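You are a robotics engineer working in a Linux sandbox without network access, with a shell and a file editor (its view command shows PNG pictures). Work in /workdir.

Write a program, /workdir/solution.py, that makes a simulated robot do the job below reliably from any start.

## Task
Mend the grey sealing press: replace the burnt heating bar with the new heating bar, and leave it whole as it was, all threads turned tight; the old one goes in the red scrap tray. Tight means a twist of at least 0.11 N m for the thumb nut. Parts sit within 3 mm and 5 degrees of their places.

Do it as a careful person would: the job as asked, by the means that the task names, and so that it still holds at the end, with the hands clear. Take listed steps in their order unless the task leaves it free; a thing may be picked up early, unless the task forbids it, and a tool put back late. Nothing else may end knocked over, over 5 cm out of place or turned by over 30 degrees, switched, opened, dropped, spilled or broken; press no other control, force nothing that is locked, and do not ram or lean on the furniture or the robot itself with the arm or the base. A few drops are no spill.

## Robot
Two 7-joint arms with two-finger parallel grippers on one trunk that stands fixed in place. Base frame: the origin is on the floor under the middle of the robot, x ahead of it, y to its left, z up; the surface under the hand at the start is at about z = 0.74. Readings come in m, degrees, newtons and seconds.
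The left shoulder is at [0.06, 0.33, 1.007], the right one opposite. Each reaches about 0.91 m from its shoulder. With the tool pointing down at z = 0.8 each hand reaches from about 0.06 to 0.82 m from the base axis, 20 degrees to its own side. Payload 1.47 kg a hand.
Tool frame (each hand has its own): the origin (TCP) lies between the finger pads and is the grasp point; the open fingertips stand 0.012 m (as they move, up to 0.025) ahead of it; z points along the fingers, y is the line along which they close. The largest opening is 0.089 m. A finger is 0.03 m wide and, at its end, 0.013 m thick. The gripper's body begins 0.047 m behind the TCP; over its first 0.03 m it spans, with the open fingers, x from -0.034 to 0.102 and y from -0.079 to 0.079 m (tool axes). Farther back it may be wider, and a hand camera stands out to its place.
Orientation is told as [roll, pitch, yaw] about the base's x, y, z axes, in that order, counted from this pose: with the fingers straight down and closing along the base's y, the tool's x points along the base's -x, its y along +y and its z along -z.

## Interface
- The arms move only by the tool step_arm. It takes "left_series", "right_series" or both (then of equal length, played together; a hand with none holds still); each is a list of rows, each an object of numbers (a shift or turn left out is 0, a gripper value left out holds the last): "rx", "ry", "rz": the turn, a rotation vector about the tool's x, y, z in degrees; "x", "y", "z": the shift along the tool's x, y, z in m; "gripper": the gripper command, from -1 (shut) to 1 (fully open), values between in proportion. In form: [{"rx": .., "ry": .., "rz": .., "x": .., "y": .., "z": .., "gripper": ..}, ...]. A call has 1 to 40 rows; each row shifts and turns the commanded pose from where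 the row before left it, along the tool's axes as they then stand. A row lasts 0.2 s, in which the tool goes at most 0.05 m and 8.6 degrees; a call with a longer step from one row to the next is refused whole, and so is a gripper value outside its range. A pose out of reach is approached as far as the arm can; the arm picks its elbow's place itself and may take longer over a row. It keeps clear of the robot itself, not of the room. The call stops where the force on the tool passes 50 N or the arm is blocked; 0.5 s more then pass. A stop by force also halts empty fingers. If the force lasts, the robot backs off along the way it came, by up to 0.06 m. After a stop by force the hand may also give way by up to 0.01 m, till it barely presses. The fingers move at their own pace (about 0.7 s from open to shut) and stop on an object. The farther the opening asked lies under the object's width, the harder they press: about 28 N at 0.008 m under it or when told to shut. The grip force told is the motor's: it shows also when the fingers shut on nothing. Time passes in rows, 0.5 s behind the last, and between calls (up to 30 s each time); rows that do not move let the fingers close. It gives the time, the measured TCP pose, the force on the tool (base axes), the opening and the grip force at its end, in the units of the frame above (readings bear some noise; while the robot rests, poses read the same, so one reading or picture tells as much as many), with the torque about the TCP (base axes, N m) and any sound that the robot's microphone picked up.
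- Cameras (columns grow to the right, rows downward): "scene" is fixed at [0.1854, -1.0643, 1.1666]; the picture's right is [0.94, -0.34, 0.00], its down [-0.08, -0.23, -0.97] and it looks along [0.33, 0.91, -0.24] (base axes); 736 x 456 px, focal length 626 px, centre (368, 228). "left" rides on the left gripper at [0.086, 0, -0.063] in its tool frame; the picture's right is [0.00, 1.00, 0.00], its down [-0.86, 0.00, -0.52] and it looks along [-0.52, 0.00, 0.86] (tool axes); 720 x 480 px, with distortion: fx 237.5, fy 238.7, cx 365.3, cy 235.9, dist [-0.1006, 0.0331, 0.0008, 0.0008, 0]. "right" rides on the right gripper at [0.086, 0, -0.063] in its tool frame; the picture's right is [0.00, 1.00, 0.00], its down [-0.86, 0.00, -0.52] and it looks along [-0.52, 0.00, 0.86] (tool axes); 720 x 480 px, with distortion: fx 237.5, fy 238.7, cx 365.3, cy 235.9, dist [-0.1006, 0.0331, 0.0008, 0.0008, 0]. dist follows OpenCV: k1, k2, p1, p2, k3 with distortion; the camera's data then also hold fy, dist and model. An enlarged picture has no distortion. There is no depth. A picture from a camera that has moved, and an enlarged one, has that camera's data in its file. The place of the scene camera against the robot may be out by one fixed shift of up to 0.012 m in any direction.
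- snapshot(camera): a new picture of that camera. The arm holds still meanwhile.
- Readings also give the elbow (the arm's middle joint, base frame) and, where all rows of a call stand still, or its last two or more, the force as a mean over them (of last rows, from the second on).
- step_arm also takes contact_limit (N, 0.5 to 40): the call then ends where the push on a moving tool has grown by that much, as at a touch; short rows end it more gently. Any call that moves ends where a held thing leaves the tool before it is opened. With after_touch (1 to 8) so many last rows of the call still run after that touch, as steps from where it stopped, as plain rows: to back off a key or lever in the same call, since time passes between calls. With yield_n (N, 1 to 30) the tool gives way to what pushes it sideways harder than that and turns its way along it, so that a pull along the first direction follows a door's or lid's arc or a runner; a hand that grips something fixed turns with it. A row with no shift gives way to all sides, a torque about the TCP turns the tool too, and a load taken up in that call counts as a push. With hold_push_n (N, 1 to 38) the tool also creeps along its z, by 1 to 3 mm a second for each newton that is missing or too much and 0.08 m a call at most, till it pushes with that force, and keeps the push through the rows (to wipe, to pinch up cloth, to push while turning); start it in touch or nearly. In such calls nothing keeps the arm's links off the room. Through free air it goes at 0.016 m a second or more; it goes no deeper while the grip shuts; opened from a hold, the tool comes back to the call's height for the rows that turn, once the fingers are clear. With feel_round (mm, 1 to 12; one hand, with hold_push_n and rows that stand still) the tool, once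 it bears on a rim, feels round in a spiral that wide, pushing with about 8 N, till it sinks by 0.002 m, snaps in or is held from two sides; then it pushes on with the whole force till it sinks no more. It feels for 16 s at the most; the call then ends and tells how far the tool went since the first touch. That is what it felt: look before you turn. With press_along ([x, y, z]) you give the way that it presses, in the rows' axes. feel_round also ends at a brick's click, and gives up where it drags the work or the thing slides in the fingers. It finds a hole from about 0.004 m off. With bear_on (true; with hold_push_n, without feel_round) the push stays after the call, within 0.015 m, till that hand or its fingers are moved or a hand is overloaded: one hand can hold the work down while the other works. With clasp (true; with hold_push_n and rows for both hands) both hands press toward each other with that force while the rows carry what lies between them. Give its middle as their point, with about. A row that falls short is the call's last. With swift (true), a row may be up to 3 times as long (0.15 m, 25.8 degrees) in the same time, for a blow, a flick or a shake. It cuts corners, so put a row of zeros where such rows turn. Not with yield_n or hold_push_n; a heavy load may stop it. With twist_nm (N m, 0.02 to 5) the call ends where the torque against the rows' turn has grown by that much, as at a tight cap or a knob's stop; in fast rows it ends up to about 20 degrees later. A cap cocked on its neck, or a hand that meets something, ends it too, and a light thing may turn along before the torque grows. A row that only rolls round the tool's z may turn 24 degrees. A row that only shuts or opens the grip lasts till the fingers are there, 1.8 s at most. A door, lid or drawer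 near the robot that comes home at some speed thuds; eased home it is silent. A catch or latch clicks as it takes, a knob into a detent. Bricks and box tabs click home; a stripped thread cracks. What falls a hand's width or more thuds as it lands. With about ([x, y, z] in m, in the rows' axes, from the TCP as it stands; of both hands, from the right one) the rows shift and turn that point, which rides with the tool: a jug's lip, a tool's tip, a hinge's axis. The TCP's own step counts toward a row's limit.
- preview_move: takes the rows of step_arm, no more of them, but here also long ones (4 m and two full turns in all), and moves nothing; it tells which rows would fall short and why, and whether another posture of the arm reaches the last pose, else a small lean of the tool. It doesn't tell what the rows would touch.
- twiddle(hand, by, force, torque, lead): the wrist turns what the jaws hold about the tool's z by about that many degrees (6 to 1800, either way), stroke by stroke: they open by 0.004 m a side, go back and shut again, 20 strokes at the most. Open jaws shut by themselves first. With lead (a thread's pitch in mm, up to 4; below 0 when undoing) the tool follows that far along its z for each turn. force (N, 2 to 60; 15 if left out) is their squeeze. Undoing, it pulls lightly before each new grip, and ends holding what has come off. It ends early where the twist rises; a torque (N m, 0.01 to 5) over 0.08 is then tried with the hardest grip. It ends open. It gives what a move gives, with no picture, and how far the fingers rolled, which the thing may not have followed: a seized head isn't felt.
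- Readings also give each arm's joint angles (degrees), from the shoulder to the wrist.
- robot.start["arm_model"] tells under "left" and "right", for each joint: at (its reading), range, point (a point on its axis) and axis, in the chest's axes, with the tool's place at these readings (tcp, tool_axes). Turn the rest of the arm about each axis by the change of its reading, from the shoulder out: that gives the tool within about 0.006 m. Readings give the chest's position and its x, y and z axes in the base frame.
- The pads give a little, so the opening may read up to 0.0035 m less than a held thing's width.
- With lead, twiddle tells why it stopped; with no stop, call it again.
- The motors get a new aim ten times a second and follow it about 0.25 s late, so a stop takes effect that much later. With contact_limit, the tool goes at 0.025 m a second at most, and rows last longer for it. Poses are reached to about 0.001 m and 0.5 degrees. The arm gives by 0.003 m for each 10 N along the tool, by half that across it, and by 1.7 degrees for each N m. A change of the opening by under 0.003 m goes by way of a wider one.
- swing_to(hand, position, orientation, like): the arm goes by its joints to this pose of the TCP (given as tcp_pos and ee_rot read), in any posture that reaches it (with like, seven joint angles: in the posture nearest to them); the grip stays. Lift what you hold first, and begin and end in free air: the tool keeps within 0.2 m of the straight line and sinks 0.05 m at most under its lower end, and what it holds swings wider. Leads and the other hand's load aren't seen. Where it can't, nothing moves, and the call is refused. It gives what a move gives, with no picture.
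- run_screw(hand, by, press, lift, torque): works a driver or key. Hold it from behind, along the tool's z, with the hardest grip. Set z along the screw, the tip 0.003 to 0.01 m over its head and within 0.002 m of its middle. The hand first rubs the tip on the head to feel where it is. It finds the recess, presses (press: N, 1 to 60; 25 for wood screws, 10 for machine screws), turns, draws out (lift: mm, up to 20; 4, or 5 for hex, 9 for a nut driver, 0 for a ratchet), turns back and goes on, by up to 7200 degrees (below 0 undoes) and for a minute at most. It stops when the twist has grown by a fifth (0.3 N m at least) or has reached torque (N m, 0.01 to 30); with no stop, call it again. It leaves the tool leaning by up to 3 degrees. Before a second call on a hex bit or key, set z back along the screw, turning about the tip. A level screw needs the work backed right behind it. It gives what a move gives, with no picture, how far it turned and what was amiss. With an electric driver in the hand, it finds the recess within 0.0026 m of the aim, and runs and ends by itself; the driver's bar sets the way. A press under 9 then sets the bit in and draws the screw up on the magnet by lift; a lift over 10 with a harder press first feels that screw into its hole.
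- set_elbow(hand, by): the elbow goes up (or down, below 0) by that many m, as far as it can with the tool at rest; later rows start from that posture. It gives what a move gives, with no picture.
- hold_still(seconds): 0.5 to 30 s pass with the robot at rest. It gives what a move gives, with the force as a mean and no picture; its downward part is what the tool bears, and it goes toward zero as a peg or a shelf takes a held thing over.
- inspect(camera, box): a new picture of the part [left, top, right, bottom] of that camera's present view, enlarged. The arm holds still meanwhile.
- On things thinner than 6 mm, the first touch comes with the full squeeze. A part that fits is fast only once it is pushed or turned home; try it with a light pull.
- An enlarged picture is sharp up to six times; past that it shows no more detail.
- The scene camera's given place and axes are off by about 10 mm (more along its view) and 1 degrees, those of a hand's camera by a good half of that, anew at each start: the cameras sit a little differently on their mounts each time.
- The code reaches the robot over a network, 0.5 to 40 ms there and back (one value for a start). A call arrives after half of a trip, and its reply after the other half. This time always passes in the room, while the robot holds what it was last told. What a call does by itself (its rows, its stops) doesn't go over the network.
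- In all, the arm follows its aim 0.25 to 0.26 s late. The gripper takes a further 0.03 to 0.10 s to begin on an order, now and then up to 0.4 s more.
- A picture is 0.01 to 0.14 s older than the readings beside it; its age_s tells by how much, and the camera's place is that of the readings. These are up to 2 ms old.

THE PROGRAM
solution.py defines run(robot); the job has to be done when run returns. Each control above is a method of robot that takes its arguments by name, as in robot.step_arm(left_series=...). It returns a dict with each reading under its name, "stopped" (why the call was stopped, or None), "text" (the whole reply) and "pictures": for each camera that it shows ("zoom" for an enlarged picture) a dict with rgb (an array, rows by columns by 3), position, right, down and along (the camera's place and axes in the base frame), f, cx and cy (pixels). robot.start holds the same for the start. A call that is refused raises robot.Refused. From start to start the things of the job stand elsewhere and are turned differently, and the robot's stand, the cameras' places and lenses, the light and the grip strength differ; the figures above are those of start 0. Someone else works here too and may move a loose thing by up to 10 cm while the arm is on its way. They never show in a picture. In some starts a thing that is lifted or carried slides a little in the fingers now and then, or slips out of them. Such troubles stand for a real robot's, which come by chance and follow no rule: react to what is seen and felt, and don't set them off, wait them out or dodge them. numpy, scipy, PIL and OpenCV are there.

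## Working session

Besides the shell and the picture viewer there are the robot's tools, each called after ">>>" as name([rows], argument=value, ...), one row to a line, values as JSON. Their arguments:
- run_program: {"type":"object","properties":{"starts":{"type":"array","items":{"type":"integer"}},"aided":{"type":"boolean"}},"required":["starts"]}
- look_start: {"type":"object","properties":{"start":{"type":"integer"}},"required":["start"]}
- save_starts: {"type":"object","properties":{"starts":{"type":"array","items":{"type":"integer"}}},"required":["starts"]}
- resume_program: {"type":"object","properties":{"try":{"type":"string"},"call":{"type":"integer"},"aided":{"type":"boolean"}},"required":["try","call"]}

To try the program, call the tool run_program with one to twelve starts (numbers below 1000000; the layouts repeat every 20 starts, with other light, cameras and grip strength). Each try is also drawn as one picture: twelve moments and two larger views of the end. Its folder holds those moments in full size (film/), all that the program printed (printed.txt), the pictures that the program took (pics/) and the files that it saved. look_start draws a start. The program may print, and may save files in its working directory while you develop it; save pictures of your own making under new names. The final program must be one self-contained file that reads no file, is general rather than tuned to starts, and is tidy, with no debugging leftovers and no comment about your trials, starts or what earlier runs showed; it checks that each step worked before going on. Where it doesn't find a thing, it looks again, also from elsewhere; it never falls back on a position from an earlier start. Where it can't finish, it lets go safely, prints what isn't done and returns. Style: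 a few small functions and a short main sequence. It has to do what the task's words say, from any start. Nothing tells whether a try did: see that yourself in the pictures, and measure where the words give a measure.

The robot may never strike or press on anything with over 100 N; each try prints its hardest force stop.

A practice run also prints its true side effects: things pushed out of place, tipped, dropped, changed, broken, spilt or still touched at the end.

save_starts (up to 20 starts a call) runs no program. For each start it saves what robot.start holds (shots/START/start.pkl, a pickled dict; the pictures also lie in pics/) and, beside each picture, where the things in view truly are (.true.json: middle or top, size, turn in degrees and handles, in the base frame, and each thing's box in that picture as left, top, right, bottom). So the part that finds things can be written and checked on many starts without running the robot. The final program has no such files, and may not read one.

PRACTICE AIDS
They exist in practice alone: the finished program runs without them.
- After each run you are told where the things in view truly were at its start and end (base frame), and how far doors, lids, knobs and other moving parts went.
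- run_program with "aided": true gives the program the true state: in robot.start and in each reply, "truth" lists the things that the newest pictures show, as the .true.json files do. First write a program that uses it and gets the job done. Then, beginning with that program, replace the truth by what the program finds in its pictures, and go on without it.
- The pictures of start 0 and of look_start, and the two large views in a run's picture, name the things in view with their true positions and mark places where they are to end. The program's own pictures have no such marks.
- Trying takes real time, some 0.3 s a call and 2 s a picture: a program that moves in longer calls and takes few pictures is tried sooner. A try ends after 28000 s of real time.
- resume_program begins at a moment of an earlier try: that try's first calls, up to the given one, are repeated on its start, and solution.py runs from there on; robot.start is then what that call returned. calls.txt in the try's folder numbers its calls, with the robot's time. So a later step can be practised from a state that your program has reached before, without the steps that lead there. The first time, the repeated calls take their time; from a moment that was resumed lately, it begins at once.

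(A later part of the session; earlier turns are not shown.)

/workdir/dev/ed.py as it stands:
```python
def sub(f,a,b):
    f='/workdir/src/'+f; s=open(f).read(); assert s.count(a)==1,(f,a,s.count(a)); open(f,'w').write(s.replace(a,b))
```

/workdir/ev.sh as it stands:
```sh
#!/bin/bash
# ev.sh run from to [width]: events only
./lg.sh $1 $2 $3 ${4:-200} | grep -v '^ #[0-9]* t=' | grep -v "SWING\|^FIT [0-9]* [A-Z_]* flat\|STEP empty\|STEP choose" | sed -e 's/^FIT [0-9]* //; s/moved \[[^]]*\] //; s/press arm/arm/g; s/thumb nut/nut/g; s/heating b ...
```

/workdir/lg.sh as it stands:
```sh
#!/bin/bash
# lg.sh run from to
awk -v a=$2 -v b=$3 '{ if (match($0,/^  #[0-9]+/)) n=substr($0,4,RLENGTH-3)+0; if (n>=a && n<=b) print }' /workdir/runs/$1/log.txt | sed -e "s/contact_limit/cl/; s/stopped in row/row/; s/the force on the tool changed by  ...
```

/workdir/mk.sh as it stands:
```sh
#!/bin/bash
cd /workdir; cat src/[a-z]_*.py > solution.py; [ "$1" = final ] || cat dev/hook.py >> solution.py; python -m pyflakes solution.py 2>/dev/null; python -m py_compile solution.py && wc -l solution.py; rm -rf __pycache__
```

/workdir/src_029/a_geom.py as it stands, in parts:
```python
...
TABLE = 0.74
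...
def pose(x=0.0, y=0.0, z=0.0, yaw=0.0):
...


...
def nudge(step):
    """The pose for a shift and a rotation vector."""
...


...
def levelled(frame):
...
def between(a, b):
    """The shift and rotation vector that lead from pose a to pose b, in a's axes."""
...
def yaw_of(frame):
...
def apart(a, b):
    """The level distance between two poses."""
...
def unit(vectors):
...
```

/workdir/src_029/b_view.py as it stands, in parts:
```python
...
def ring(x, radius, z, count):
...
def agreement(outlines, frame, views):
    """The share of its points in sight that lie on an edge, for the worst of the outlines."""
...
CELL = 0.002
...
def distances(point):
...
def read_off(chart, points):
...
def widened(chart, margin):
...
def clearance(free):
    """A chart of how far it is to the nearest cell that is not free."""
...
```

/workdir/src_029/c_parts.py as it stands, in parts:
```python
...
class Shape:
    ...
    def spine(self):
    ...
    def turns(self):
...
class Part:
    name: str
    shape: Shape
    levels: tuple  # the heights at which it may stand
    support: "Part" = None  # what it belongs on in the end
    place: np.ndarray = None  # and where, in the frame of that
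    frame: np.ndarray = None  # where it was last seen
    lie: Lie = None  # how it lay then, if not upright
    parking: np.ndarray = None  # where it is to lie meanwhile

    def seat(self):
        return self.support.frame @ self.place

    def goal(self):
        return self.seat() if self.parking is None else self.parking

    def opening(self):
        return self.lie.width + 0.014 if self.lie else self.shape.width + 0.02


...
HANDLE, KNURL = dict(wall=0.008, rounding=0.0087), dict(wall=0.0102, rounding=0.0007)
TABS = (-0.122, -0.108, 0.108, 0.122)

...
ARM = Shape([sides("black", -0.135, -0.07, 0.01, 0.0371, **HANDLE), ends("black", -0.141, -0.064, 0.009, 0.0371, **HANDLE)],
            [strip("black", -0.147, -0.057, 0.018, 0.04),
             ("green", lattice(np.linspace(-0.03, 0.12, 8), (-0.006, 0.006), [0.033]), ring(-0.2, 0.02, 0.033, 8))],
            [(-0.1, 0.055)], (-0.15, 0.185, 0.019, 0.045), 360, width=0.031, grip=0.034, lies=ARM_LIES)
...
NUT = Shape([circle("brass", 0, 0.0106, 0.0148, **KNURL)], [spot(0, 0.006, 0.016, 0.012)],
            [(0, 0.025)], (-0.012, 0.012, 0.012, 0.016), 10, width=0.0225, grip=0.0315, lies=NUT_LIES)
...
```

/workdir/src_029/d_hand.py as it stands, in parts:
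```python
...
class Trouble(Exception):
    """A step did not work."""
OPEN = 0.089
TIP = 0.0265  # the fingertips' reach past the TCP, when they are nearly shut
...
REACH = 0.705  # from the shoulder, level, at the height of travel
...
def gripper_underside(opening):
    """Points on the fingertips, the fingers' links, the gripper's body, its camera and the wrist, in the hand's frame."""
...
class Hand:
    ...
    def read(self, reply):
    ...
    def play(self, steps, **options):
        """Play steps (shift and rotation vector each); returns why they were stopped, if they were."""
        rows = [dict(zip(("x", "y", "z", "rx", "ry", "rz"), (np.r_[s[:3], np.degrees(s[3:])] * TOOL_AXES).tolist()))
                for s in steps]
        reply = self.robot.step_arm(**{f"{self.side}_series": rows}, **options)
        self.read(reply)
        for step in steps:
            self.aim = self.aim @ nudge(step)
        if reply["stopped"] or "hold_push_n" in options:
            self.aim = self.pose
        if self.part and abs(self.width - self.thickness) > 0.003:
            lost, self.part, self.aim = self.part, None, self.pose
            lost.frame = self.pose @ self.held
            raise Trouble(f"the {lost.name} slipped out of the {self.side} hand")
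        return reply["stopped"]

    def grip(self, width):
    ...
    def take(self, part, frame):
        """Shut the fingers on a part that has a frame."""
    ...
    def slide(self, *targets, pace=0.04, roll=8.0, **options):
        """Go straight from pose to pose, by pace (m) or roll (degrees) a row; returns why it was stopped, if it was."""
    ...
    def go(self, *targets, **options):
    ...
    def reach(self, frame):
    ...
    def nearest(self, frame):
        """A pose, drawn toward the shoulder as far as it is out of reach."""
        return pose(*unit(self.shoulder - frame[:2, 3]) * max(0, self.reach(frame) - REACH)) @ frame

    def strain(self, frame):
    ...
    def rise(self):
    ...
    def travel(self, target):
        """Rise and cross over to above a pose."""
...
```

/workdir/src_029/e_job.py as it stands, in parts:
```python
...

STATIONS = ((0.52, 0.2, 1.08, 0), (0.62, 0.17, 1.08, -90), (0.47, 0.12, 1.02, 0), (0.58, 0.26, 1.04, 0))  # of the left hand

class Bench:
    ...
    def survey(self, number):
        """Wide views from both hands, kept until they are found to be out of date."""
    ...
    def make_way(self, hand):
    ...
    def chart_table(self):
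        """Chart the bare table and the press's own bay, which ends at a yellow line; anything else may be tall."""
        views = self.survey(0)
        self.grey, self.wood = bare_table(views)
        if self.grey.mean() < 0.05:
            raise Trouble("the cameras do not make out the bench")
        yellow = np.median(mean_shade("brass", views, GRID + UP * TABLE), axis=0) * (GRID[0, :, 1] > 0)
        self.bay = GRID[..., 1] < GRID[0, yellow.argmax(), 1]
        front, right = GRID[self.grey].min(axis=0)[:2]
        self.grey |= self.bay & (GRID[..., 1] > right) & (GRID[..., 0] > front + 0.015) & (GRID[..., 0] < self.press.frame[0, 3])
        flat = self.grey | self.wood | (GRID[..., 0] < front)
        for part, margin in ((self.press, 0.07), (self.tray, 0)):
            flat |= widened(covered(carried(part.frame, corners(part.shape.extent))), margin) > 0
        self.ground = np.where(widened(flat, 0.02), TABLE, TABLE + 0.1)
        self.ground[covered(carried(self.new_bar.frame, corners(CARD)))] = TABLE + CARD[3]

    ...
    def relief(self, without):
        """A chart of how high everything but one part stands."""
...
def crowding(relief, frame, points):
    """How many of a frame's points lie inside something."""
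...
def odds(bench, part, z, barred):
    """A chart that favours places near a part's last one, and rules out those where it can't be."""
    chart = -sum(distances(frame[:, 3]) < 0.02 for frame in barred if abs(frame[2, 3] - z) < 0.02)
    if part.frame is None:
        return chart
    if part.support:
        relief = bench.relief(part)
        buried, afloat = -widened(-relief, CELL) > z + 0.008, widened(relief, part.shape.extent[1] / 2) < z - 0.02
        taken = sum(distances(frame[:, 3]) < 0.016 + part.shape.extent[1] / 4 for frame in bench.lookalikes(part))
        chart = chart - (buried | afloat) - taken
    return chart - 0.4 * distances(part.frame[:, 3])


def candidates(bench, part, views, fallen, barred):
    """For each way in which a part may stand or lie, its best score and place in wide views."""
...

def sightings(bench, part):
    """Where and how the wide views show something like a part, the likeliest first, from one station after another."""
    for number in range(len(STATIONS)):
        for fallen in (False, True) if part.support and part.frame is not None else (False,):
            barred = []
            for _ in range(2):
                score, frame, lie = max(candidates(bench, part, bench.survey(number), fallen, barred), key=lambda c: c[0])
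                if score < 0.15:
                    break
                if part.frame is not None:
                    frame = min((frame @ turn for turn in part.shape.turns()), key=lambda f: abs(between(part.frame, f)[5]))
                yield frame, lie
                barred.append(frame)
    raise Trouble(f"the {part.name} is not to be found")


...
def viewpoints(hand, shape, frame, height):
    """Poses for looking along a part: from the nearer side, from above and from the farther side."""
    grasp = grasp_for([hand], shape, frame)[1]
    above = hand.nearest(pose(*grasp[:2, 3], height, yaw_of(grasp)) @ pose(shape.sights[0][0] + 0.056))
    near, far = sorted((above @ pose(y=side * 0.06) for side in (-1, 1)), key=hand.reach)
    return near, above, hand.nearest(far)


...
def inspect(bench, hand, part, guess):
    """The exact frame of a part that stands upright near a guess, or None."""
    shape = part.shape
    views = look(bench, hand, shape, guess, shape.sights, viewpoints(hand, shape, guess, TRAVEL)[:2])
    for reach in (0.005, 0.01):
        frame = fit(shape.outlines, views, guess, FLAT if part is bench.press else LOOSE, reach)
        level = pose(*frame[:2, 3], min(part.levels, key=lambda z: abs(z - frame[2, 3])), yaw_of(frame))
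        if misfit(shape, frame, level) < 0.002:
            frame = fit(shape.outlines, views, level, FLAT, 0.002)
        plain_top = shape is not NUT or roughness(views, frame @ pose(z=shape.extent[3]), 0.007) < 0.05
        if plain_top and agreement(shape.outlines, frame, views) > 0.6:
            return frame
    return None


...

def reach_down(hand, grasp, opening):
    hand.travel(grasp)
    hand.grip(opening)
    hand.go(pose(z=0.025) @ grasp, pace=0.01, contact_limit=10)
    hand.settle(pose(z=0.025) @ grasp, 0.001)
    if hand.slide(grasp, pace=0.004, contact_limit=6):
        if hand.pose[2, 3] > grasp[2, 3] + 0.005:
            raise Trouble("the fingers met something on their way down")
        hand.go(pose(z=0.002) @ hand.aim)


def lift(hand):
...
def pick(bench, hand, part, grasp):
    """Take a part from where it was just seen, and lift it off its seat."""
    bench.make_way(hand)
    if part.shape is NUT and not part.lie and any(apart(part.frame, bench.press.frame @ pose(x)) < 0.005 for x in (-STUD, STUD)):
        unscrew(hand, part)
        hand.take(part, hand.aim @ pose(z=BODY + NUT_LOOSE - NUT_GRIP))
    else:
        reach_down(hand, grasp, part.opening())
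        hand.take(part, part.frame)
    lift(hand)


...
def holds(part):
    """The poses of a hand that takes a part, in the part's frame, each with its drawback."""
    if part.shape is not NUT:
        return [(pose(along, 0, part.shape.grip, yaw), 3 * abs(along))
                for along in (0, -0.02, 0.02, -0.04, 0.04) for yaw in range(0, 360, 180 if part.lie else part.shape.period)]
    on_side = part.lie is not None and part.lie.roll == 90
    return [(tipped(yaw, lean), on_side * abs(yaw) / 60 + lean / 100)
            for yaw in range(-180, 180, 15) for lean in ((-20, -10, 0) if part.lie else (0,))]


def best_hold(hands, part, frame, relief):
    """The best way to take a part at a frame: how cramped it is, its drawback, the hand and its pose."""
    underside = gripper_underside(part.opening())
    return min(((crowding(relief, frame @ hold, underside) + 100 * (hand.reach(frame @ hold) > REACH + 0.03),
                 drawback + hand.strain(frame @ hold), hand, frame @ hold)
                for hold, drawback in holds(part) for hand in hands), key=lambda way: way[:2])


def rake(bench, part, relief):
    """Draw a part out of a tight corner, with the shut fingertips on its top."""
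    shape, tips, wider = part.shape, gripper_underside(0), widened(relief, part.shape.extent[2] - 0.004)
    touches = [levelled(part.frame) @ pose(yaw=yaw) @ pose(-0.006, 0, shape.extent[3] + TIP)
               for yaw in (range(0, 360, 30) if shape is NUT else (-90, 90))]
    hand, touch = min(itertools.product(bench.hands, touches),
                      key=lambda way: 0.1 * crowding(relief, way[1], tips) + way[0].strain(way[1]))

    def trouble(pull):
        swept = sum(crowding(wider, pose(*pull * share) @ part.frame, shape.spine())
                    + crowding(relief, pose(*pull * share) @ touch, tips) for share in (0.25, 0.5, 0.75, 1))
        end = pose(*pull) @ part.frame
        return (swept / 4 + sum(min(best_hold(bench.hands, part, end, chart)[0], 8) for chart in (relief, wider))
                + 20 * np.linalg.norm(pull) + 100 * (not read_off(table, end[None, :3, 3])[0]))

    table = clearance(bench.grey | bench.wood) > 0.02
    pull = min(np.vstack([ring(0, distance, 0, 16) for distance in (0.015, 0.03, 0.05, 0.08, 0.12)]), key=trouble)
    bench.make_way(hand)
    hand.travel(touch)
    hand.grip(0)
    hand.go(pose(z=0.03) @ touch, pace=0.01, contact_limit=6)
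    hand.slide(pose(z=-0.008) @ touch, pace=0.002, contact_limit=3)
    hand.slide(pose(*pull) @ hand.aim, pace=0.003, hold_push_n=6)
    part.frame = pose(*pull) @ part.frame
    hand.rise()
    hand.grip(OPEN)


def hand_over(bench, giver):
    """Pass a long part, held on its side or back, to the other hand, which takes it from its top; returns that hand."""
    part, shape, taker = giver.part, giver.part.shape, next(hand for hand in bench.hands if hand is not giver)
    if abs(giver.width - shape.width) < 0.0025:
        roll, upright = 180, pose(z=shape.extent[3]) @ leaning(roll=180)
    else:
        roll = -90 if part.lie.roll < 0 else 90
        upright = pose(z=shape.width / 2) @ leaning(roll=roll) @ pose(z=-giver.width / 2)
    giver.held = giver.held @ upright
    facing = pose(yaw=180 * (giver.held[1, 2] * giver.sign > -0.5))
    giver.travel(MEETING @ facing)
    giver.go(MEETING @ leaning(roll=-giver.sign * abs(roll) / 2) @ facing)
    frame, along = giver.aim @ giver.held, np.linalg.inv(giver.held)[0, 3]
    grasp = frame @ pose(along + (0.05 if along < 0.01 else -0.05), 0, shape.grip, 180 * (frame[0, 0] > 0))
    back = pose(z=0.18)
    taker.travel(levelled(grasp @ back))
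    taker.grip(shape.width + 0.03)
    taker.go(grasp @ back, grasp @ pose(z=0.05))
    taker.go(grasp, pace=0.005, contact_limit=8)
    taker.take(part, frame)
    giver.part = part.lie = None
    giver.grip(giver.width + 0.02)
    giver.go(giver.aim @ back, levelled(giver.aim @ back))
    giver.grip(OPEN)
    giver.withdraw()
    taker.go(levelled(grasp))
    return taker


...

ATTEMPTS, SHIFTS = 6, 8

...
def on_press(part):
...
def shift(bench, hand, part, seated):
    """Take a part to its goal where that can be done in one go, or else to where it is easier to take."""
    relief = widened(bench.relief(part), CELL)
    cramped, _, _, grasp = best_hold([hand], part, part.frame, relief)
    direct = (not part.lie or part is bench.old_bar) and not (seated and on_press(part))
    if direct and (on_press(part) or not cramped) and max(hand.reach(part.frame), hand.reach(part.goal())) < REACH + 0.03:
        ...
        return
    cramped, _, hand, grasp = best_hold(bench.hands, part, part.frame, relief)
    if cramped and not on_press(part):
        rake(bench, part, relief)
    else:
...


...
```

```bash
cd /workdir/dev; cat lv.py ds.py; cd ..; ./ev.sh 029_start221 380 700 230 | head -70
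```

```text
from ds import *
_cache={}
def views_of(run,ids):
    if run not in _cache:
        P=pics(run,load=False); F=pickle.load(open(f'/workdir/runs/{run}/fits.pkl','rb')); cal={}
        for f in F:
            if f['name']!='FINGERS':
                for i,cam,tint,hid in f['views']: cal[P[i]['side']]=(np.linalg.inv(handpose(P[i]))@cam,tint)
        for f in F:
            if f['name']=='FINGERS':
                i,cam,tint,hid=f['views'][0]; cal[P[i]['side']]=(np.linalg.inv(f['frame'])@MOUNT,tint)
        _cache[run]=P,cal
    P,cal=_cache[run]; out=[]
    for i in ids:
        p=dict(P[i]); p['rgb']=np.array(Image.open(p['file']).convert('RGB')); mount,tint=cal[p['side']]
        h=Hand.__new__(Hand); h.pose=handpose(p); h.mount,h.tint,h.width=mount,tint,p['w']; h.picture=lambda box:p
        v=h.view(None); v.p=p; out.append(v)
    return out
def truth(v,name): return [t for t in v.p['truth'] or [] if t['name']==name and 'centre' in t]
def fmt(f): return f"{(f[:3, 3] * 1000).round(1)} {Rotation.from_matrix(f[:3, :3]).as_euler('xyz', degrees=True).round(1)}"
import sys, pickle, glob, numpy as np, cv2
from PIL import Image
sys.path.insert(0,'/workdir/dev')
from vlib import sheet
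for f in sorted(glob.glob('/workdir/src/[a-e]_*.py')): exec(compile(open(f).read(),f,'exec'))
np.set_printoptions(precision=4, suppress=True, linewidth=200)
def pics(run,tag=None,side=None,load=True):
    P=pickle.load(open(f'/workdir/runs/{run}/pics.pkl','rb'))
    files=sorted(glob.glob(f'/workdir/runs/{run}/pics/*_zoom.png'),key=lambda f:int(f.split('/')[-1].split('_')[0]))
    for p,f in zip(P,files): p['file']=f
    P=[p for p in P if (tag is None or p['tag'].startswith(tag)) and (side is None or p['side']==side)]
    if load:
        for p in P: p['rgb']=np.array(Image.open(p['file']).convert('RGB'))
    return P
def handpose(p):
    axes=Rotation.from_matrix(np.column_stack([p[n] for n in ('right','down','along')])).as_matrix()@MOUNT[:3,:3].T
    return rigid(p['p'],axes)
TRAY loose [496.4 -171. 740.2] [0.4 0.1 161.9] agree [1.0, 1.0] [([0.496, -0.171, 0.751], 162.0, 0)]
OLD_BAR loose [545.2 82.8 791.9] [-0.1 0.1 102.6] agree [1.0, 1.0] [([0.545, 0.083, 0.796], -77.0, 0)]
STEP pick #392 t=616.7 ['right', 'burnt bar [545.2 82.8 792.] [102.6]', '[545.2 82.8 819.] [-77.4]']
STEP put #400 t=635.2 ['right', '[496.4 -170.9 744.] [161.9]']
OLD_BAR loose [495.8 -172.2 744.2] [0.1 -0.2 161.5] agree [1.0, 1.0] [([0.496, -0.172, 0.748], -18.0, 0)]
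STEP move #416 t=660.5 ['new bar [386. 78. 752.] [84.]']
NEW_BAR loose [384.7 77.5 751.3] [0.1 -0. 84.] agree [0.98, 1.0] [([0.385, 0.078, 0.756], -96.0, 0)]
NEW_BAR loose [384.4 77.4 751.4] [0.4 -0. 84.] agree [0.95, 1.0] [([0.385, 0.078, 0.756], -96.0, 0)]
STEP pick #441 t=680.2 ['left', 'new bar [384.3 77.1 752.] [84.]', '[384.3 77.1 779.] [84.]']
STEP put #448 t=692.9 ['left', '[544.9 82.4 792.] [102.7]']
PRINT INJECTED DROP after row 9
PRINT the new bar slipped out of the left hand; trying again
STEP move #454 t=700.5 ['new bar [509.4 81.6 827.3] [-0.1 0.2 98.5]']
NEW_BAR loose [507.6 82.6 829.1] [-0.1 1. 96.4] agree [0.0, 0.11] [([0.491, 0.084, 0.748], -80.0, 62)]
NEW_BAR loose [508.9 73.3 833.5] [-0.1 -0.4 96.4] agree [0.05, 0.11] [([0.491, 0.084, 0.748], -80.0, 62)]
SEARCH new bar [85, 86] 0.22 None [442 204 792] 102 | 0.16 None [438 94 740] 63 | 0.16 None [452 204 752] 92
NEW_BAR loose [438.5 200. 799.4] [0. 0.5 103.3] agree [0.03, 0.0] [([0.491, 0.084, 0.748], -80.0, 62)]
NEW_BAR loose [437.1 194. 804.4] [0.1 -0.5 104.3] agree [0.22, 0.0] [([0.491, 0.084, 0.748], -80.0, 62)]
SEARCH new bar [85, 86] 0.16 None [438 94 740] 63 | 0.16 None [452 204 752] 92 | 0.15 None [478 200 792] 66
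NEW_BAR loose [434.3 91.6 741.9] [-0. 0.1 62.5] agree [0.39, 0.53] [([0.491, 0.084, 0.748], -80.0, 62)]
NEW_BAR loose [434.3 91.5 741.9] [-0. 0.1 62.5] agree [0.39, 0.53] [([0.491, 0.084, 0.748], -80.0, 62)]
SEARCH new bar [85, 86] 0.35 90 [696 24 792] 24 | 0.34 90 [704 70 740] 87 | 0.33 90 [696 72 752] 87
STEP peer #485 t=730.4 ['left', 'new bar [509.4 81.6 827.3] [-0.1 0.2 98.5]', '[696. 24. 792.] [24.]']
HOME NEW_BAR/90 0.32 [707.8 35.1 816.8] [0. 40. 38.] [95, 96, 97]
HOME NEW_BAR/90 0.28 [707.9 38.6 792.4] [0. 20.1 -147.3] [95, 96, 97]
PEER [696. 24. 792.] [24.] None [([0.491, 0.084, 0.748], -80.0, 62)]
SEARCH new bar [85, 86] 0.34 90 [704 70 740] 87 | 0.34 90 [692 66 792] 162 | 0.33 90 [696 72 752] 87
STEP peer #494 t=739.3 ['left', 'new bar [509.4 81.6 827.3] [-0.1 0.2 98.5]', '[704. 70. 740.] [87.]']
HOME NEW_BAR/90 0.32 [707. 39.8 751.8] [0. 7.7 86.8] [98, 99, 100]
HOME NEW_BAR/90 0.30 [706.8 42.5 746.9] [0. -3.7 -93.3] [98, 99, 100]
PEER [704. 70. 740.] [87.] None [([0.491, 0.084, 0.748], -80.0, 62)]
SEARCH new bar [101, 102] 0.08 None [422 -20 752] 75 | 0.08 None [420 -16 740] 75 | 0.07 None [458 154 792] 69
SEARCH new bar [101, 102] 0.35 90 [770 192 752] 89 | 0.34 90 [774 184 770] 89 | 0.32 90 [770 200 740] 89
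STEP peer #509 t=767.2 ['left', 'new bar [509.4 81.6 827.3] [-0.1 0.2 98.5]', '[770. 192. 752.] [90.]']
HOME NEW_BAR/90 0.21 [759.6 155.4 781.6] [0. 24.1 78.1] [103, 104, 105]
HOME NEW_BAR/90 0.21 [759.5 155.8 780.8] [-0. -23.4 -101.9] [103, 104, 105]
PEER [770. 192. 752.] [90.] None [([0.491, 0.084, 0.748], -80.0, 62)]
SEARCH new bar [101, 102] 0.34 90 [770 164 752] 89 | 0.33 90 [774 158 770] 89 | 0.32 90 [770 162 792] 89
STEP peer #519 t=789.0 ['left', 'new bar [509.4 81.6 827.3] [-0.1 0.2 98.5]', '[770. 164. 752.] [90.]']
HOME NEW_BAR/90 0.23 [753. 123. 793.2] [0. 28.3 79.9] [106, 107, 108]
HOME NEW_BAR/90 0.24 [752.3 108.6 829.5] [0. -36.2 -97.9] [106, 107, 108]
PEER [770. 164. 752.] [90.] None [([0.491, 0.084, 0.748], -80.0, 62)]
SEARCH new bar [109, 110] 0.18 None [488 84 740] 99 | 0.13 None [486 78 752] 99 | 0.10 None [710 10 792] 89
NEW_BAR loose [487.1 83. 739.5] [-0.2 -1.4 101.8] agree [0.48, 0.31] [([0.491, 0.084, 0.748], -80.0, 62)]
NEW_BAR loose [487.1 83. 739.6] [-0.2 -1.4 101.8] agree [0.48, 0.31] [([0.491, 0.084, 0.748], -80.0, 62)]
SEARCH new bar [109, 110] 0.14 None [434 94 740] 63 | 0.11 None [696 146 752] 150 | 0.10 None [710 10 792] 89
SEARCH new bar [109, 110] 0.39 90 [692 -108 770] 21 | 0.37 90 [664 -110 792] 21 | 0.37 90 [678 4 804] 57
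STEP peer #543 t=818.8 ['right', 'new bar [509.4 81.6 827.3] [-0.1 0.2 98.5]', '[692. -108. 770.] [21.]']
HOME NEW_BAR/90 0.15 [705.3 -119.2 764.5] [0. -5.6 23.3] [115, 116, 117]
HOME NEW_BAR/90 0.12 [706.3 -116.1 766.7] [0. 5.1 -156.9] [115, 116, 117]
PEER [692. -108. 770.] [21.] None [([0.491, 0.084, 0.748], -80.0, 62)]
SEARCH new bar [109, 110] 0.37 90 [664 -110 792] 21 | 0.37 90 [678 4 804] 57 | 0.36 90 [488 84 740] 99
STEP peer #554 t=837.8 ['right', 'new bar [509.4 81.6 827.3] [-0.1 0.2 98.5]', '[664. -110. 792.] [21.]']
HOME NEW_BAR/90 0.21 [696.3 -96.3 792.4] [-0. -17.6 38.1] [118, 119, 120]
HOME NEW_BAR/90 0.20 [695.9 -102.1 797.1] [0. 10.8 -139.3] [118, 119, 120]
PEER [664. -110. 792.] [21.] None [([0.491, 0.084, 0.748], -80.0, 62)]
SEARCH new bar [121, 122] 0.19 None [412 -24 752] 92 | 0.18 None [408 -60 740] 99 | 0.14 None [438 214 792] 111
NEW_BAR loose [407.9 -22.6 744.2] [0. 1.3 95.6] agree [0.31, 0.11] [([0.491, 0.084, 0.748], -80.0, 62)]
NEW_BAR loose [407.9 -22.9 746.] [0. 0.7 95.9] agree [0.33, 0.11] [([0.491, 0.084, 0.748], -80.0, 62)]
SEARCH new bar [121, 122] 0.18 None [408 -60 740] 99 | 0.16 None [402 216 752] 89 | 0.14 None [438 214 792] 111
NEW_BAR loose [407.6 -65.8 740.2] [-0.1 2.4 97.4] agree [1.0, 0.41] [([0.491, 0.084, 0.748], -80.0, 62)]
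NEW_BAR loose [407.5 -65.9 739.8] [-0.2 2.7 97.5] agree [1.0, 0.42] [([0.491, 0.084, 0.748], -80.0, 62)]
SEARCH new bar [121, 122] 0.44 90 [692 168 792] 165 | 0.43 90 [700 168 804] 162 | 0.39 90 [706 74 740] 87
STEP peer #587 t=878.3 ['left', 'new bar [509.4 81.6 827.3] [-0.1 0.2 98.5]', '[692. 168. 792.] [165.]']
HOME NEW_BAR/90 0.17 [697.4 126.3 774.9] [0. 6.4 157.3] [131, 132, 133]
HOME NEW_BAR/90 0.16 [697.5 126.4 774.7] [0. -6.6 -22.9] [131, 132, 133]
PEER [692. 168. 792.] [165.] None [([0.491, 0.084, 0.748], -80.0, 62)]
SEARCH new bar [121, 122] 0.42 90 [710 32 804] 42 | 0.42 90 [694 -168 792] 84 | 0.39 90 [706 74 740] 87
STEP peer #596 t=888.7 ['left', 'new bar [509.4 81.6 827.3] [-0.1 0.2 98.5]', '[710. 32. 804.] [42.]']
HOME NEW_BAR/90 0.27 [710.1 36.9 810.9] [-0. 39.1 37.4] [134, 135, 136]
```

```bash
cd /workdir/dev; cat > /tmp/p1.py <<'EOF'
import sys; sys.path.insert(0,'/workdir/dev')
from ed import sub
# 1 slip test
sub('d_hand.py', "if self.part and abs(self.width - self.thickness) > 0.003:", "if self.part and self.width < 0.4 * self.thickness:")
# 7 viewpoints
sub('d_hand.py', '''        """A pose, drawn toward the shoulder as far as it is out of reach."""
        return pose(*unit(self.shoulder - frame[:2, 3]) * max(0, self.reach(frame) - REACH)) @ frame''',
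'''        """A pose, drawn toward the shoulder till it is in easy reach."""
        return pose(*unit(self.shoulder - frame[:2, 3]) * max(0, self.reach(frame) + 0.015 - REACH)) @ frame''')
sub('e_job.py', "    return near, above, hand.nearest(far)", "    return hand.nearest(near), above, hand.nearest(far)")
# 4 inspect
sub('e_job.py', "        if plain_top and agreement(shape.outlines, frame, views) > 0.6:", "        if plain_top and frame[2, 3] > TABLE - 0.004 and agreement(shape.outlines, frame, views) > 0.6:")
# 6 odds and sightings
sub('e_job.py', '''        relief = bench.relief(part)
        buried, afloat = -widened(-relief, CELL) > z + 0.008, widened(relief, part.shape.extent[1] / 2) < z - 0.02
''', '''        relief = bench.relief(part)
        buried = -widened(-relief, CELL) > z + 0.008
        afloat = widened(np.where(bench.ground == TALL, TABLE, relief), part.shape.extent[1] / 2) < z - 0.02
''')
sub('e_job.py', "    return chart - 0.4 * distances(part.frame[:, 3])", "    return chart - np.interp(distances(part.frame[:, 3]), (0, 0.11, 0.22, 1), (0, 0.04, 0.28, 0.5))")
sub('e_job.py', "TABLE, TABLE + 0.1)", "TABLE, TALL)")
sub('e_job.py', "STATIONS = (", "TALL = TABLE + 0.1  # the height to allow for things that are not known\nSTATIONS = (")
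sub('e_job.py', '''def sightings(bench, part):
    """Where and how the wide views show something like a part, the likeliest first, from one station after another."""
    for number in range(len(STATIONS)):
        for fallen in (False, True) if part.support and part.frame is not None else (False,):
            barred = []
            for _ in range(2):
                score, frame, lie = max(candidates(bench, part, bench.survey(number), fallen, barred), key=lambda c: c[0])
                if score < 0.15:
                    break
                if part.frame is not None:
                    frame = min((frame @ turn for turn in part.shape.turns()), key=lambda f: abs(between(part.frame, f)[5]))
                yield frame, lie
                barred.append(frame)
    raise Trouble(f"the {part.name} is not to be found")
''', '''def likeliest(bench, part, views, fallen):
    """The two frames at which wide views show a part best, upright or fallen, each with its lie."""
    barred = []
    for _ in range(2):
        score, frame, lie = max(candidates(bench, part, views, fallen, barred), key=lambda candidate: candidate[0])
        if score < 0.15:
            break
        if part.frame is not None:
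            frame = min((frame @ turn for turn in part.shape.turns()), key=lambda f: abs(between(part.frame, f)[5]))
        yield frame, lie
        barred.append(frame)


def sightings(bench, part):
    """Where something like a part stands, lies or leans, as seen from one station after another."""
    for number in range(len(STATIONS)):
        views = bench.survey(number)
        yield from likeliest(bench, part, views, False)
        if part.support and part.frame is not None:
            yield from likeliest(bench, part, views, True)
            yield from ((frame, part.shape.lies[0]) for frame, _ in likeliest(bench, part, views, False))
    raise Trouble(f"the {part.name} is not to be found")
''')
# 3 holds
sub('c_parts.py', "    parking: np.ndarray = None  # where it is to lie meanwhile\n", "    parking: np.ndarray = None  # where it is to lie meanwhile\n    tried: tuple = ()  # poses at which the fingers have failed to get it\n")
sub('c_parts.py', '''        return self.lie.width + 0.014 if self.lie else self.shape.width + 0.02
''', '''        return (self.lie or self.shape).width + 0.014

    def repeats(self, at):
        return sum(np.linalg.norm(at[:3, 3] - old[:3, 3]) < 0.005 and abs(at[:3, 0] @ old[:3, 0]) > 0.9 for old in self.tried)
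''')
sub('e_job.py', '''def reach_down(hand, grasp, opening):
''', '''def reach_down(hand, grasp, opening, slack=0.005):
    """Lower the open fingers to a pose, or to within some slack above it."""
''')
sub('e_job.py', "grasp[2, 3] + 0.005:\n            raise Trouble(\"the fingers met", "grasp[2, 3] + slack:\n            raise Trouble(\"the fingers met")
sub('e_job.py', '''        reach_down(hand, grasp, part.opening())
        hand.take(part, part.frame)
    lift(hand)
''', '''        part.tried += (grasp,)
        spare = ARM.grip + ARM_RISES[-1] - between(part.frame, grasp)[2] if part.shape is ARM else 0
        reach_down(hand, grasp, part.opening(), 0.004 + spare)
        hand.take(part, part.frame)
    lift(hand)
    part.tried = ()
''')
sub('c_parts.py', "TABS = (", "ARM_RISES = (0, 0.006, 0.012)  # by which the grip on the arm may be raised\nTABS = (")
sub('e_job.py', '''        return [(pose(along, 0, part.shape.grip, yaw), 3 * abs(along))
                for along in (0, -0.02, 0.02, -0.04, 0.04) for yaw in range(0, 360, 180 if part.lie else part.shape.period)]
''', '''        return [(pose(along, 0, part.shape.grip + rise, yaw), 3 * abs(along) + 8 * rise)
                for along in (0, -0.02, 0.02, -0.04, 0.04) for rise in (ARM_RISES if part.shape is ARM else [0])
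                for yaw in range(0, 360, 180 if part.lie else part.shape.period)]
''')
sub('e_job.py', '''    return min(((crowding(relief, frame @ hold, underside) + 100 * (hand.reach(frame @ hold) > REACH + 0.03),
                 drawback + hand.strain(frame @ hold), hand, frame @ hold)
                for hold, drawback in holds(part) for hand in hands), key=lambda way: way[:2])
''', '''    ways = []
    for hold, drawback in holds(part):
        at = frame @ hold
        cramped = crowding(relief, at, underside) + 4 * part.repeats(at)
        ways += [(cramped + 100 * (hand.reach(at) > REACH + 0.03), drawback + hand.strain(at), hand, at) for hand in hands]
    return min(ways, key=lambda way: way[:2])
''')
s=open('/workdir/src/e_job.py').read()
a=s.index('def rake('); b=s.index('def hand_over(')
s=s[:a]+'''def strokes(part):
    """Where the shut fingertips may start, and the shift they make, to push the arm from an end or draw others by the top."""
    back, front, _, height = part.shape.extent
    if part.shape is ARM:
        return [(pose(end, 0, TIP + 0.016), pose(-np.sign(end) * length))
                for end in (back - 0.025, front + 0.025) for length in (0.06, 0.1, 0.14, 0.18, 0.22)]
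    return [(pose(z=TIP + height), pose(*pull)) for length in (0.015, 0.03, 0.05, 0.08, 0.12) for pull in ring(0, length, 0, 16)]


def plan_stroke(bench, part, relief):
    """The stroke that is likeliest to bring a part into the open: the hand, and its poses at the start and the end."""
    frame, tips, wider = levelled(part.frame), gripper_underside(0), widened(relief, part.shape.extent[2] - 0.004)
    off_table = clearance(bench.grey | bench.wood) < 0.02
    plans = []
    for start, pull in strokes(part):
        path = [frame @ nudge(share * between(pose(), pull)) for share in np.linspace(0, 1, 5)]
        trouble = (np.mean([crowding(wider, at, part.shape.spine()) for at in path])
                   + sum(min(best_hold(bench.hands, part, path[-1], chart)[0], 8) for chart in (relief, wider))
                   + 20 * apart(pose(), pull) + 100 * read_off(off_table, path[-1][None, :3, 3])[0])
        for yaw in range(0, 360, 30) if part.shape is NUT else (-90, 90):
            touches = [at @ start @ pose(yaw=yaw) @ pose(-0.006) for at in path]
            blocked = np.mean([crowding(relief, at, tips) for at in touches])
            plans += [(trouble + blocked + 10 * max(hand.strain(touches[0]), hand.strain(touches[-1])), hand, touches[0], touches[-1])
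                      for hand in bench.hands]
    return min(plans, key=lambda plan: plan[0])[1:]


def rake(bench, part, relief):
    """Shift a part out of a tight corner."""
    hand, start, end = plan_stroke(bench, part, relief)
    part.tried += (pose(*part.frame[:3, 3]),)
    bench.make_way(hand)
    hand.travel(start)
    hand.grip(0)
    hand.go(pose(z=0.03) @ start, pace=0.01, contact_limit=6)
    if hand.slide(pose(z=-0.008) @ start, pace=0.002, contact_limit=3):
        hand.go(pose(z=-0.002) @ hand.aim)
    hand.slide(pose(*end[:2, 3], hand.aim[2, 3], yaw_of(end)), pace=0.004, contact_limit=10)
    part.frame = pose(*(hand.pose - start)[:2, 3]) @ part.frame
    hand.aim = hand.pose
    hand.rise()
    hand.grip(OPEN)


'''+s[b:]
open('/workdir/src/e_job.py','w').write(s)
sub('e_job.py', "    if cramped and not on_press(part):\n        rake", "    if cramped and not on_press(part) and not part.repeats(pose(*part.frame[:3, 3])):\n        rake")
EOF
python /tmp/p1.py; cd ..; ./mk.sh
```

```text
1398 solution.py
```

```bash
cd /workdir/dev; cat > /tmp/p2.py <<'EOF'
import sys; sys.path.insert(0,'/workdir/dev')
from ed import sub
sub('e_job.py', '''def reach_down(hand, grasp, opening, slack=0.005):
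    """Lower the open fingers to a pose, or to within some slack above it."""
''', '''def reach_down(hand, grasp, opening):
''')
sub('e_job.py', "grasp[2, 3] + slack:", "grasp[2, 3] + 0.005:")
sub('e_job.py', '''        spare = ARM.grip + ARM_RISES[-1] - between(part.frame, grasp)[2] if part.shape is ARM else 0
        reach_down(hand, grasp, part.opening(), 0.004 + spare)
''', '''        reach_down(hand, grasp, part.opening())
''')
sub('c_parts.py', "ARM_RISES = (0, 0.006, 0.012)  # by which the grip on the arm may be raised\n", "")
sub('e_job.py', "(ARM_RISES if part.shape is ARM else [0])", "((0, 0.006, 0.012) if part.shape is ARM else (0,))")
sub('e_job.py', "3 * abs(along) + 8 * rise", "3 * abs(along) + 4 * rise")
sub('e_job.py', "ATTEMPTS, SHIFTS = 6, 8", "ATTEMPTS, SHIFTS = 8, 8")
sub('e_job.py', "pose(z=TIP + height), pose(*pull)", "pose(z=TIP + height - 0.005), pose(*pull)")
sub('e_job.py', "    if hand.slide(pose(z=-0.008) @ start, pace=0.002, contact_limit=3):", "    if hand.slide(start, pace=0.002, contact_limit=3):")
sub('e_job.py', "hand.go(pose(z=0.03) @ start, pace=0.01, contact_limit=6)", "hand.go(pose(z=0.035) @ start, pace=0.01, contact_limit=6)")
EOF
python /tmp/p2.py; cd ..; ./mk.sh; grep -n "STEP rake\|INJECTED" runs/029_start2{20,21,23,26,27,28,29}/log.txt | sed 's/runs.029_//; s/log.txt:[0-9]*://' | cut -c1-150 | awk -F/ '{c[$1]++; if (c[$1]<=7) print}'; grep -h "INJECTED" runs/029_start2{20,21,23,26,27,28,29}/printed.txt
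```

```text
1395 solution.py
start220/PRINT INJECTED DROP after row 39
start220/PRINT INJECTED DROP after row 8
start220/STEP rake #449 t=615.3 ['new heating bar [578.3  40.1 759.5] [ 0.2 12.2 98.3]']
start220/STEP rake #552 t=729.2 ['new heating bar [578.2  39.8 759.8] [ 0.7 12.3 98.2]']
start220/STEP rake #625 t=806.7 ['new heating bar [578.4  40.  759.7] [ -0.6 -12.2 -81.7]']
start220/STEP rake #690 t=876.2 ['new heating bar [578.3  40.1 759.7] [ -0.4 -12.2 -81.7]']
start220/STEP rake #755 t=948.4 ['new heating bar [578.2  40.  759.6] [ 0.6 12.3 98.3]']
start221/PRINT INJECTED DROP after row 7
start221/PRINT INJECTED DROP after row 9
start223/PRINT INJECTED DROP after row 32
start223/PRINT INJECTED DROP after row 7
start223/PRINT INJECTED DROP after row 10
start223/PRINT INJECTED DROP after row 9
start223/PRINT INJECTED DROP after row 21
start223/STEP rake #1100 t=1591.5 ['press arm [ 497.3 -130.3  739.3] [  0.5  -2.4 117.4]']
start223/STEP rake #1147 t=1690.5 ['press arm [ 497.3 -130.2  739.7] [  0.4  -2.7 117.5]']
start226/PRINT INJECTED DROP after row 13
start226/STEP rake #153 t=334.9 ['press arm [702.4  97.1 740. ] [ 0.  -0.  79.8]']
start226/STEP rake #181 t=393.4 ['press arm [702.1  96.8 739. ] [-0.2  0.7 79.7]']
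start226/STEP rake #207 t=444.5 ['press arm [701.9  97.1 738.9] [-0.2  0.6 79.6]']
start226/STEP rake #233 t=495.9 ['press arm [701.9  97.2 740. ] [ 0.  -0.  79.7]']
start226/STEP rake #259 t=547.5 ['press arm [701.8  97.3 740. ] [-0.  -0.  79.7]']
start226/STEP rake #285 t=598.4 ['press arm [701.8  97.2 740. ] [ 0.  -0.  79.7]']
start227/PRINT INJECTED DROP after row 15
start227/STEP rake #64 t=110.4 ['press arm [ 496.4 -119.5  743.2] [-0.6 -0.2 88.7]']
start227/STEP rake #115 t=265.3 ['press arm lie 90 [ 481.5 -144.   743.7] [ 0.  -1.5 87.5]']
start227/STEP rake #141 t=328.5 ['press arm lie 90 [ 478.9 -155.6  744.3] [ 0.   0.  89.4]']
start227/STEP rake #195 t=450.9 ['press arm lie 90 [ 478.1 -149.3  740.9] [ 0.  -0.1 89. ]']
start227/STEP rake #324 t=709.4 ['press arm [393.2 123.2 726. ] [-0.4 -2.  58.1]']
start228/PRINT INJECTED DROP after row 20
start228/PRINT INJECTED DROP after row 8
start228/STEP rake #405 t=683.1 ['cloth cover [532.7 -16.8 740. ] [-0.  -0.  90.9]']
start228/PRINT INJECTED DROP after row 6
start228/PRINT INJECTED DROP after row 24
start228/STEP rake #966 t=1459.5 ['press arm lie 90 [521.4  49.5 744.9] [ -0.    0.3 102.7]']
start228/STEP rake #990 t=1517.2 ['press arm lie 90 [525.4  43.3 745.8] [ -0.    1.7 103.1]']
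start229/PRINT INJECTED DROP after row 13
start229/STEP rake #64 t=109.3 ['press arm [543.6 -10.3 740. ] [  0.   -0.  100.9]']
start229/STEP rake #92 t=180.6 ['press arm [543.8 -10.6 740. ] [  0.   -0.  100.9]']
start229/STEP rake #118 t=245.3 ['press arm [543.5 -10.5 740. ] [  0.   -0.  100.9]']
[#34] INJECTED DROP after row 39
[#395] INJECTED DROP after row 8
[#1259] INJECTED DROP after row 14
[#34] INJECTED DROP after row 7
[#449] INJECTED DROP after row 9
[#37] INJECTED DROP after row 32
[#424] INJECTED DROP after row 7
[#534] INJECTED DROP after row 10
[#661] INJECTED DROP after row 9
[#1060] INJECTED DROP after row 21
[#37] INJECTED DROP after row 13
[#37] INJECTED DROP after row 15
[#34] INJECTED DROP after row 20
[#374] INJECTED DROP after row 8
[#500] INJECTED DROP after row 6
[#920] INJECTED DROP after row 24
[#36] INJECTED DROP after row 13
```

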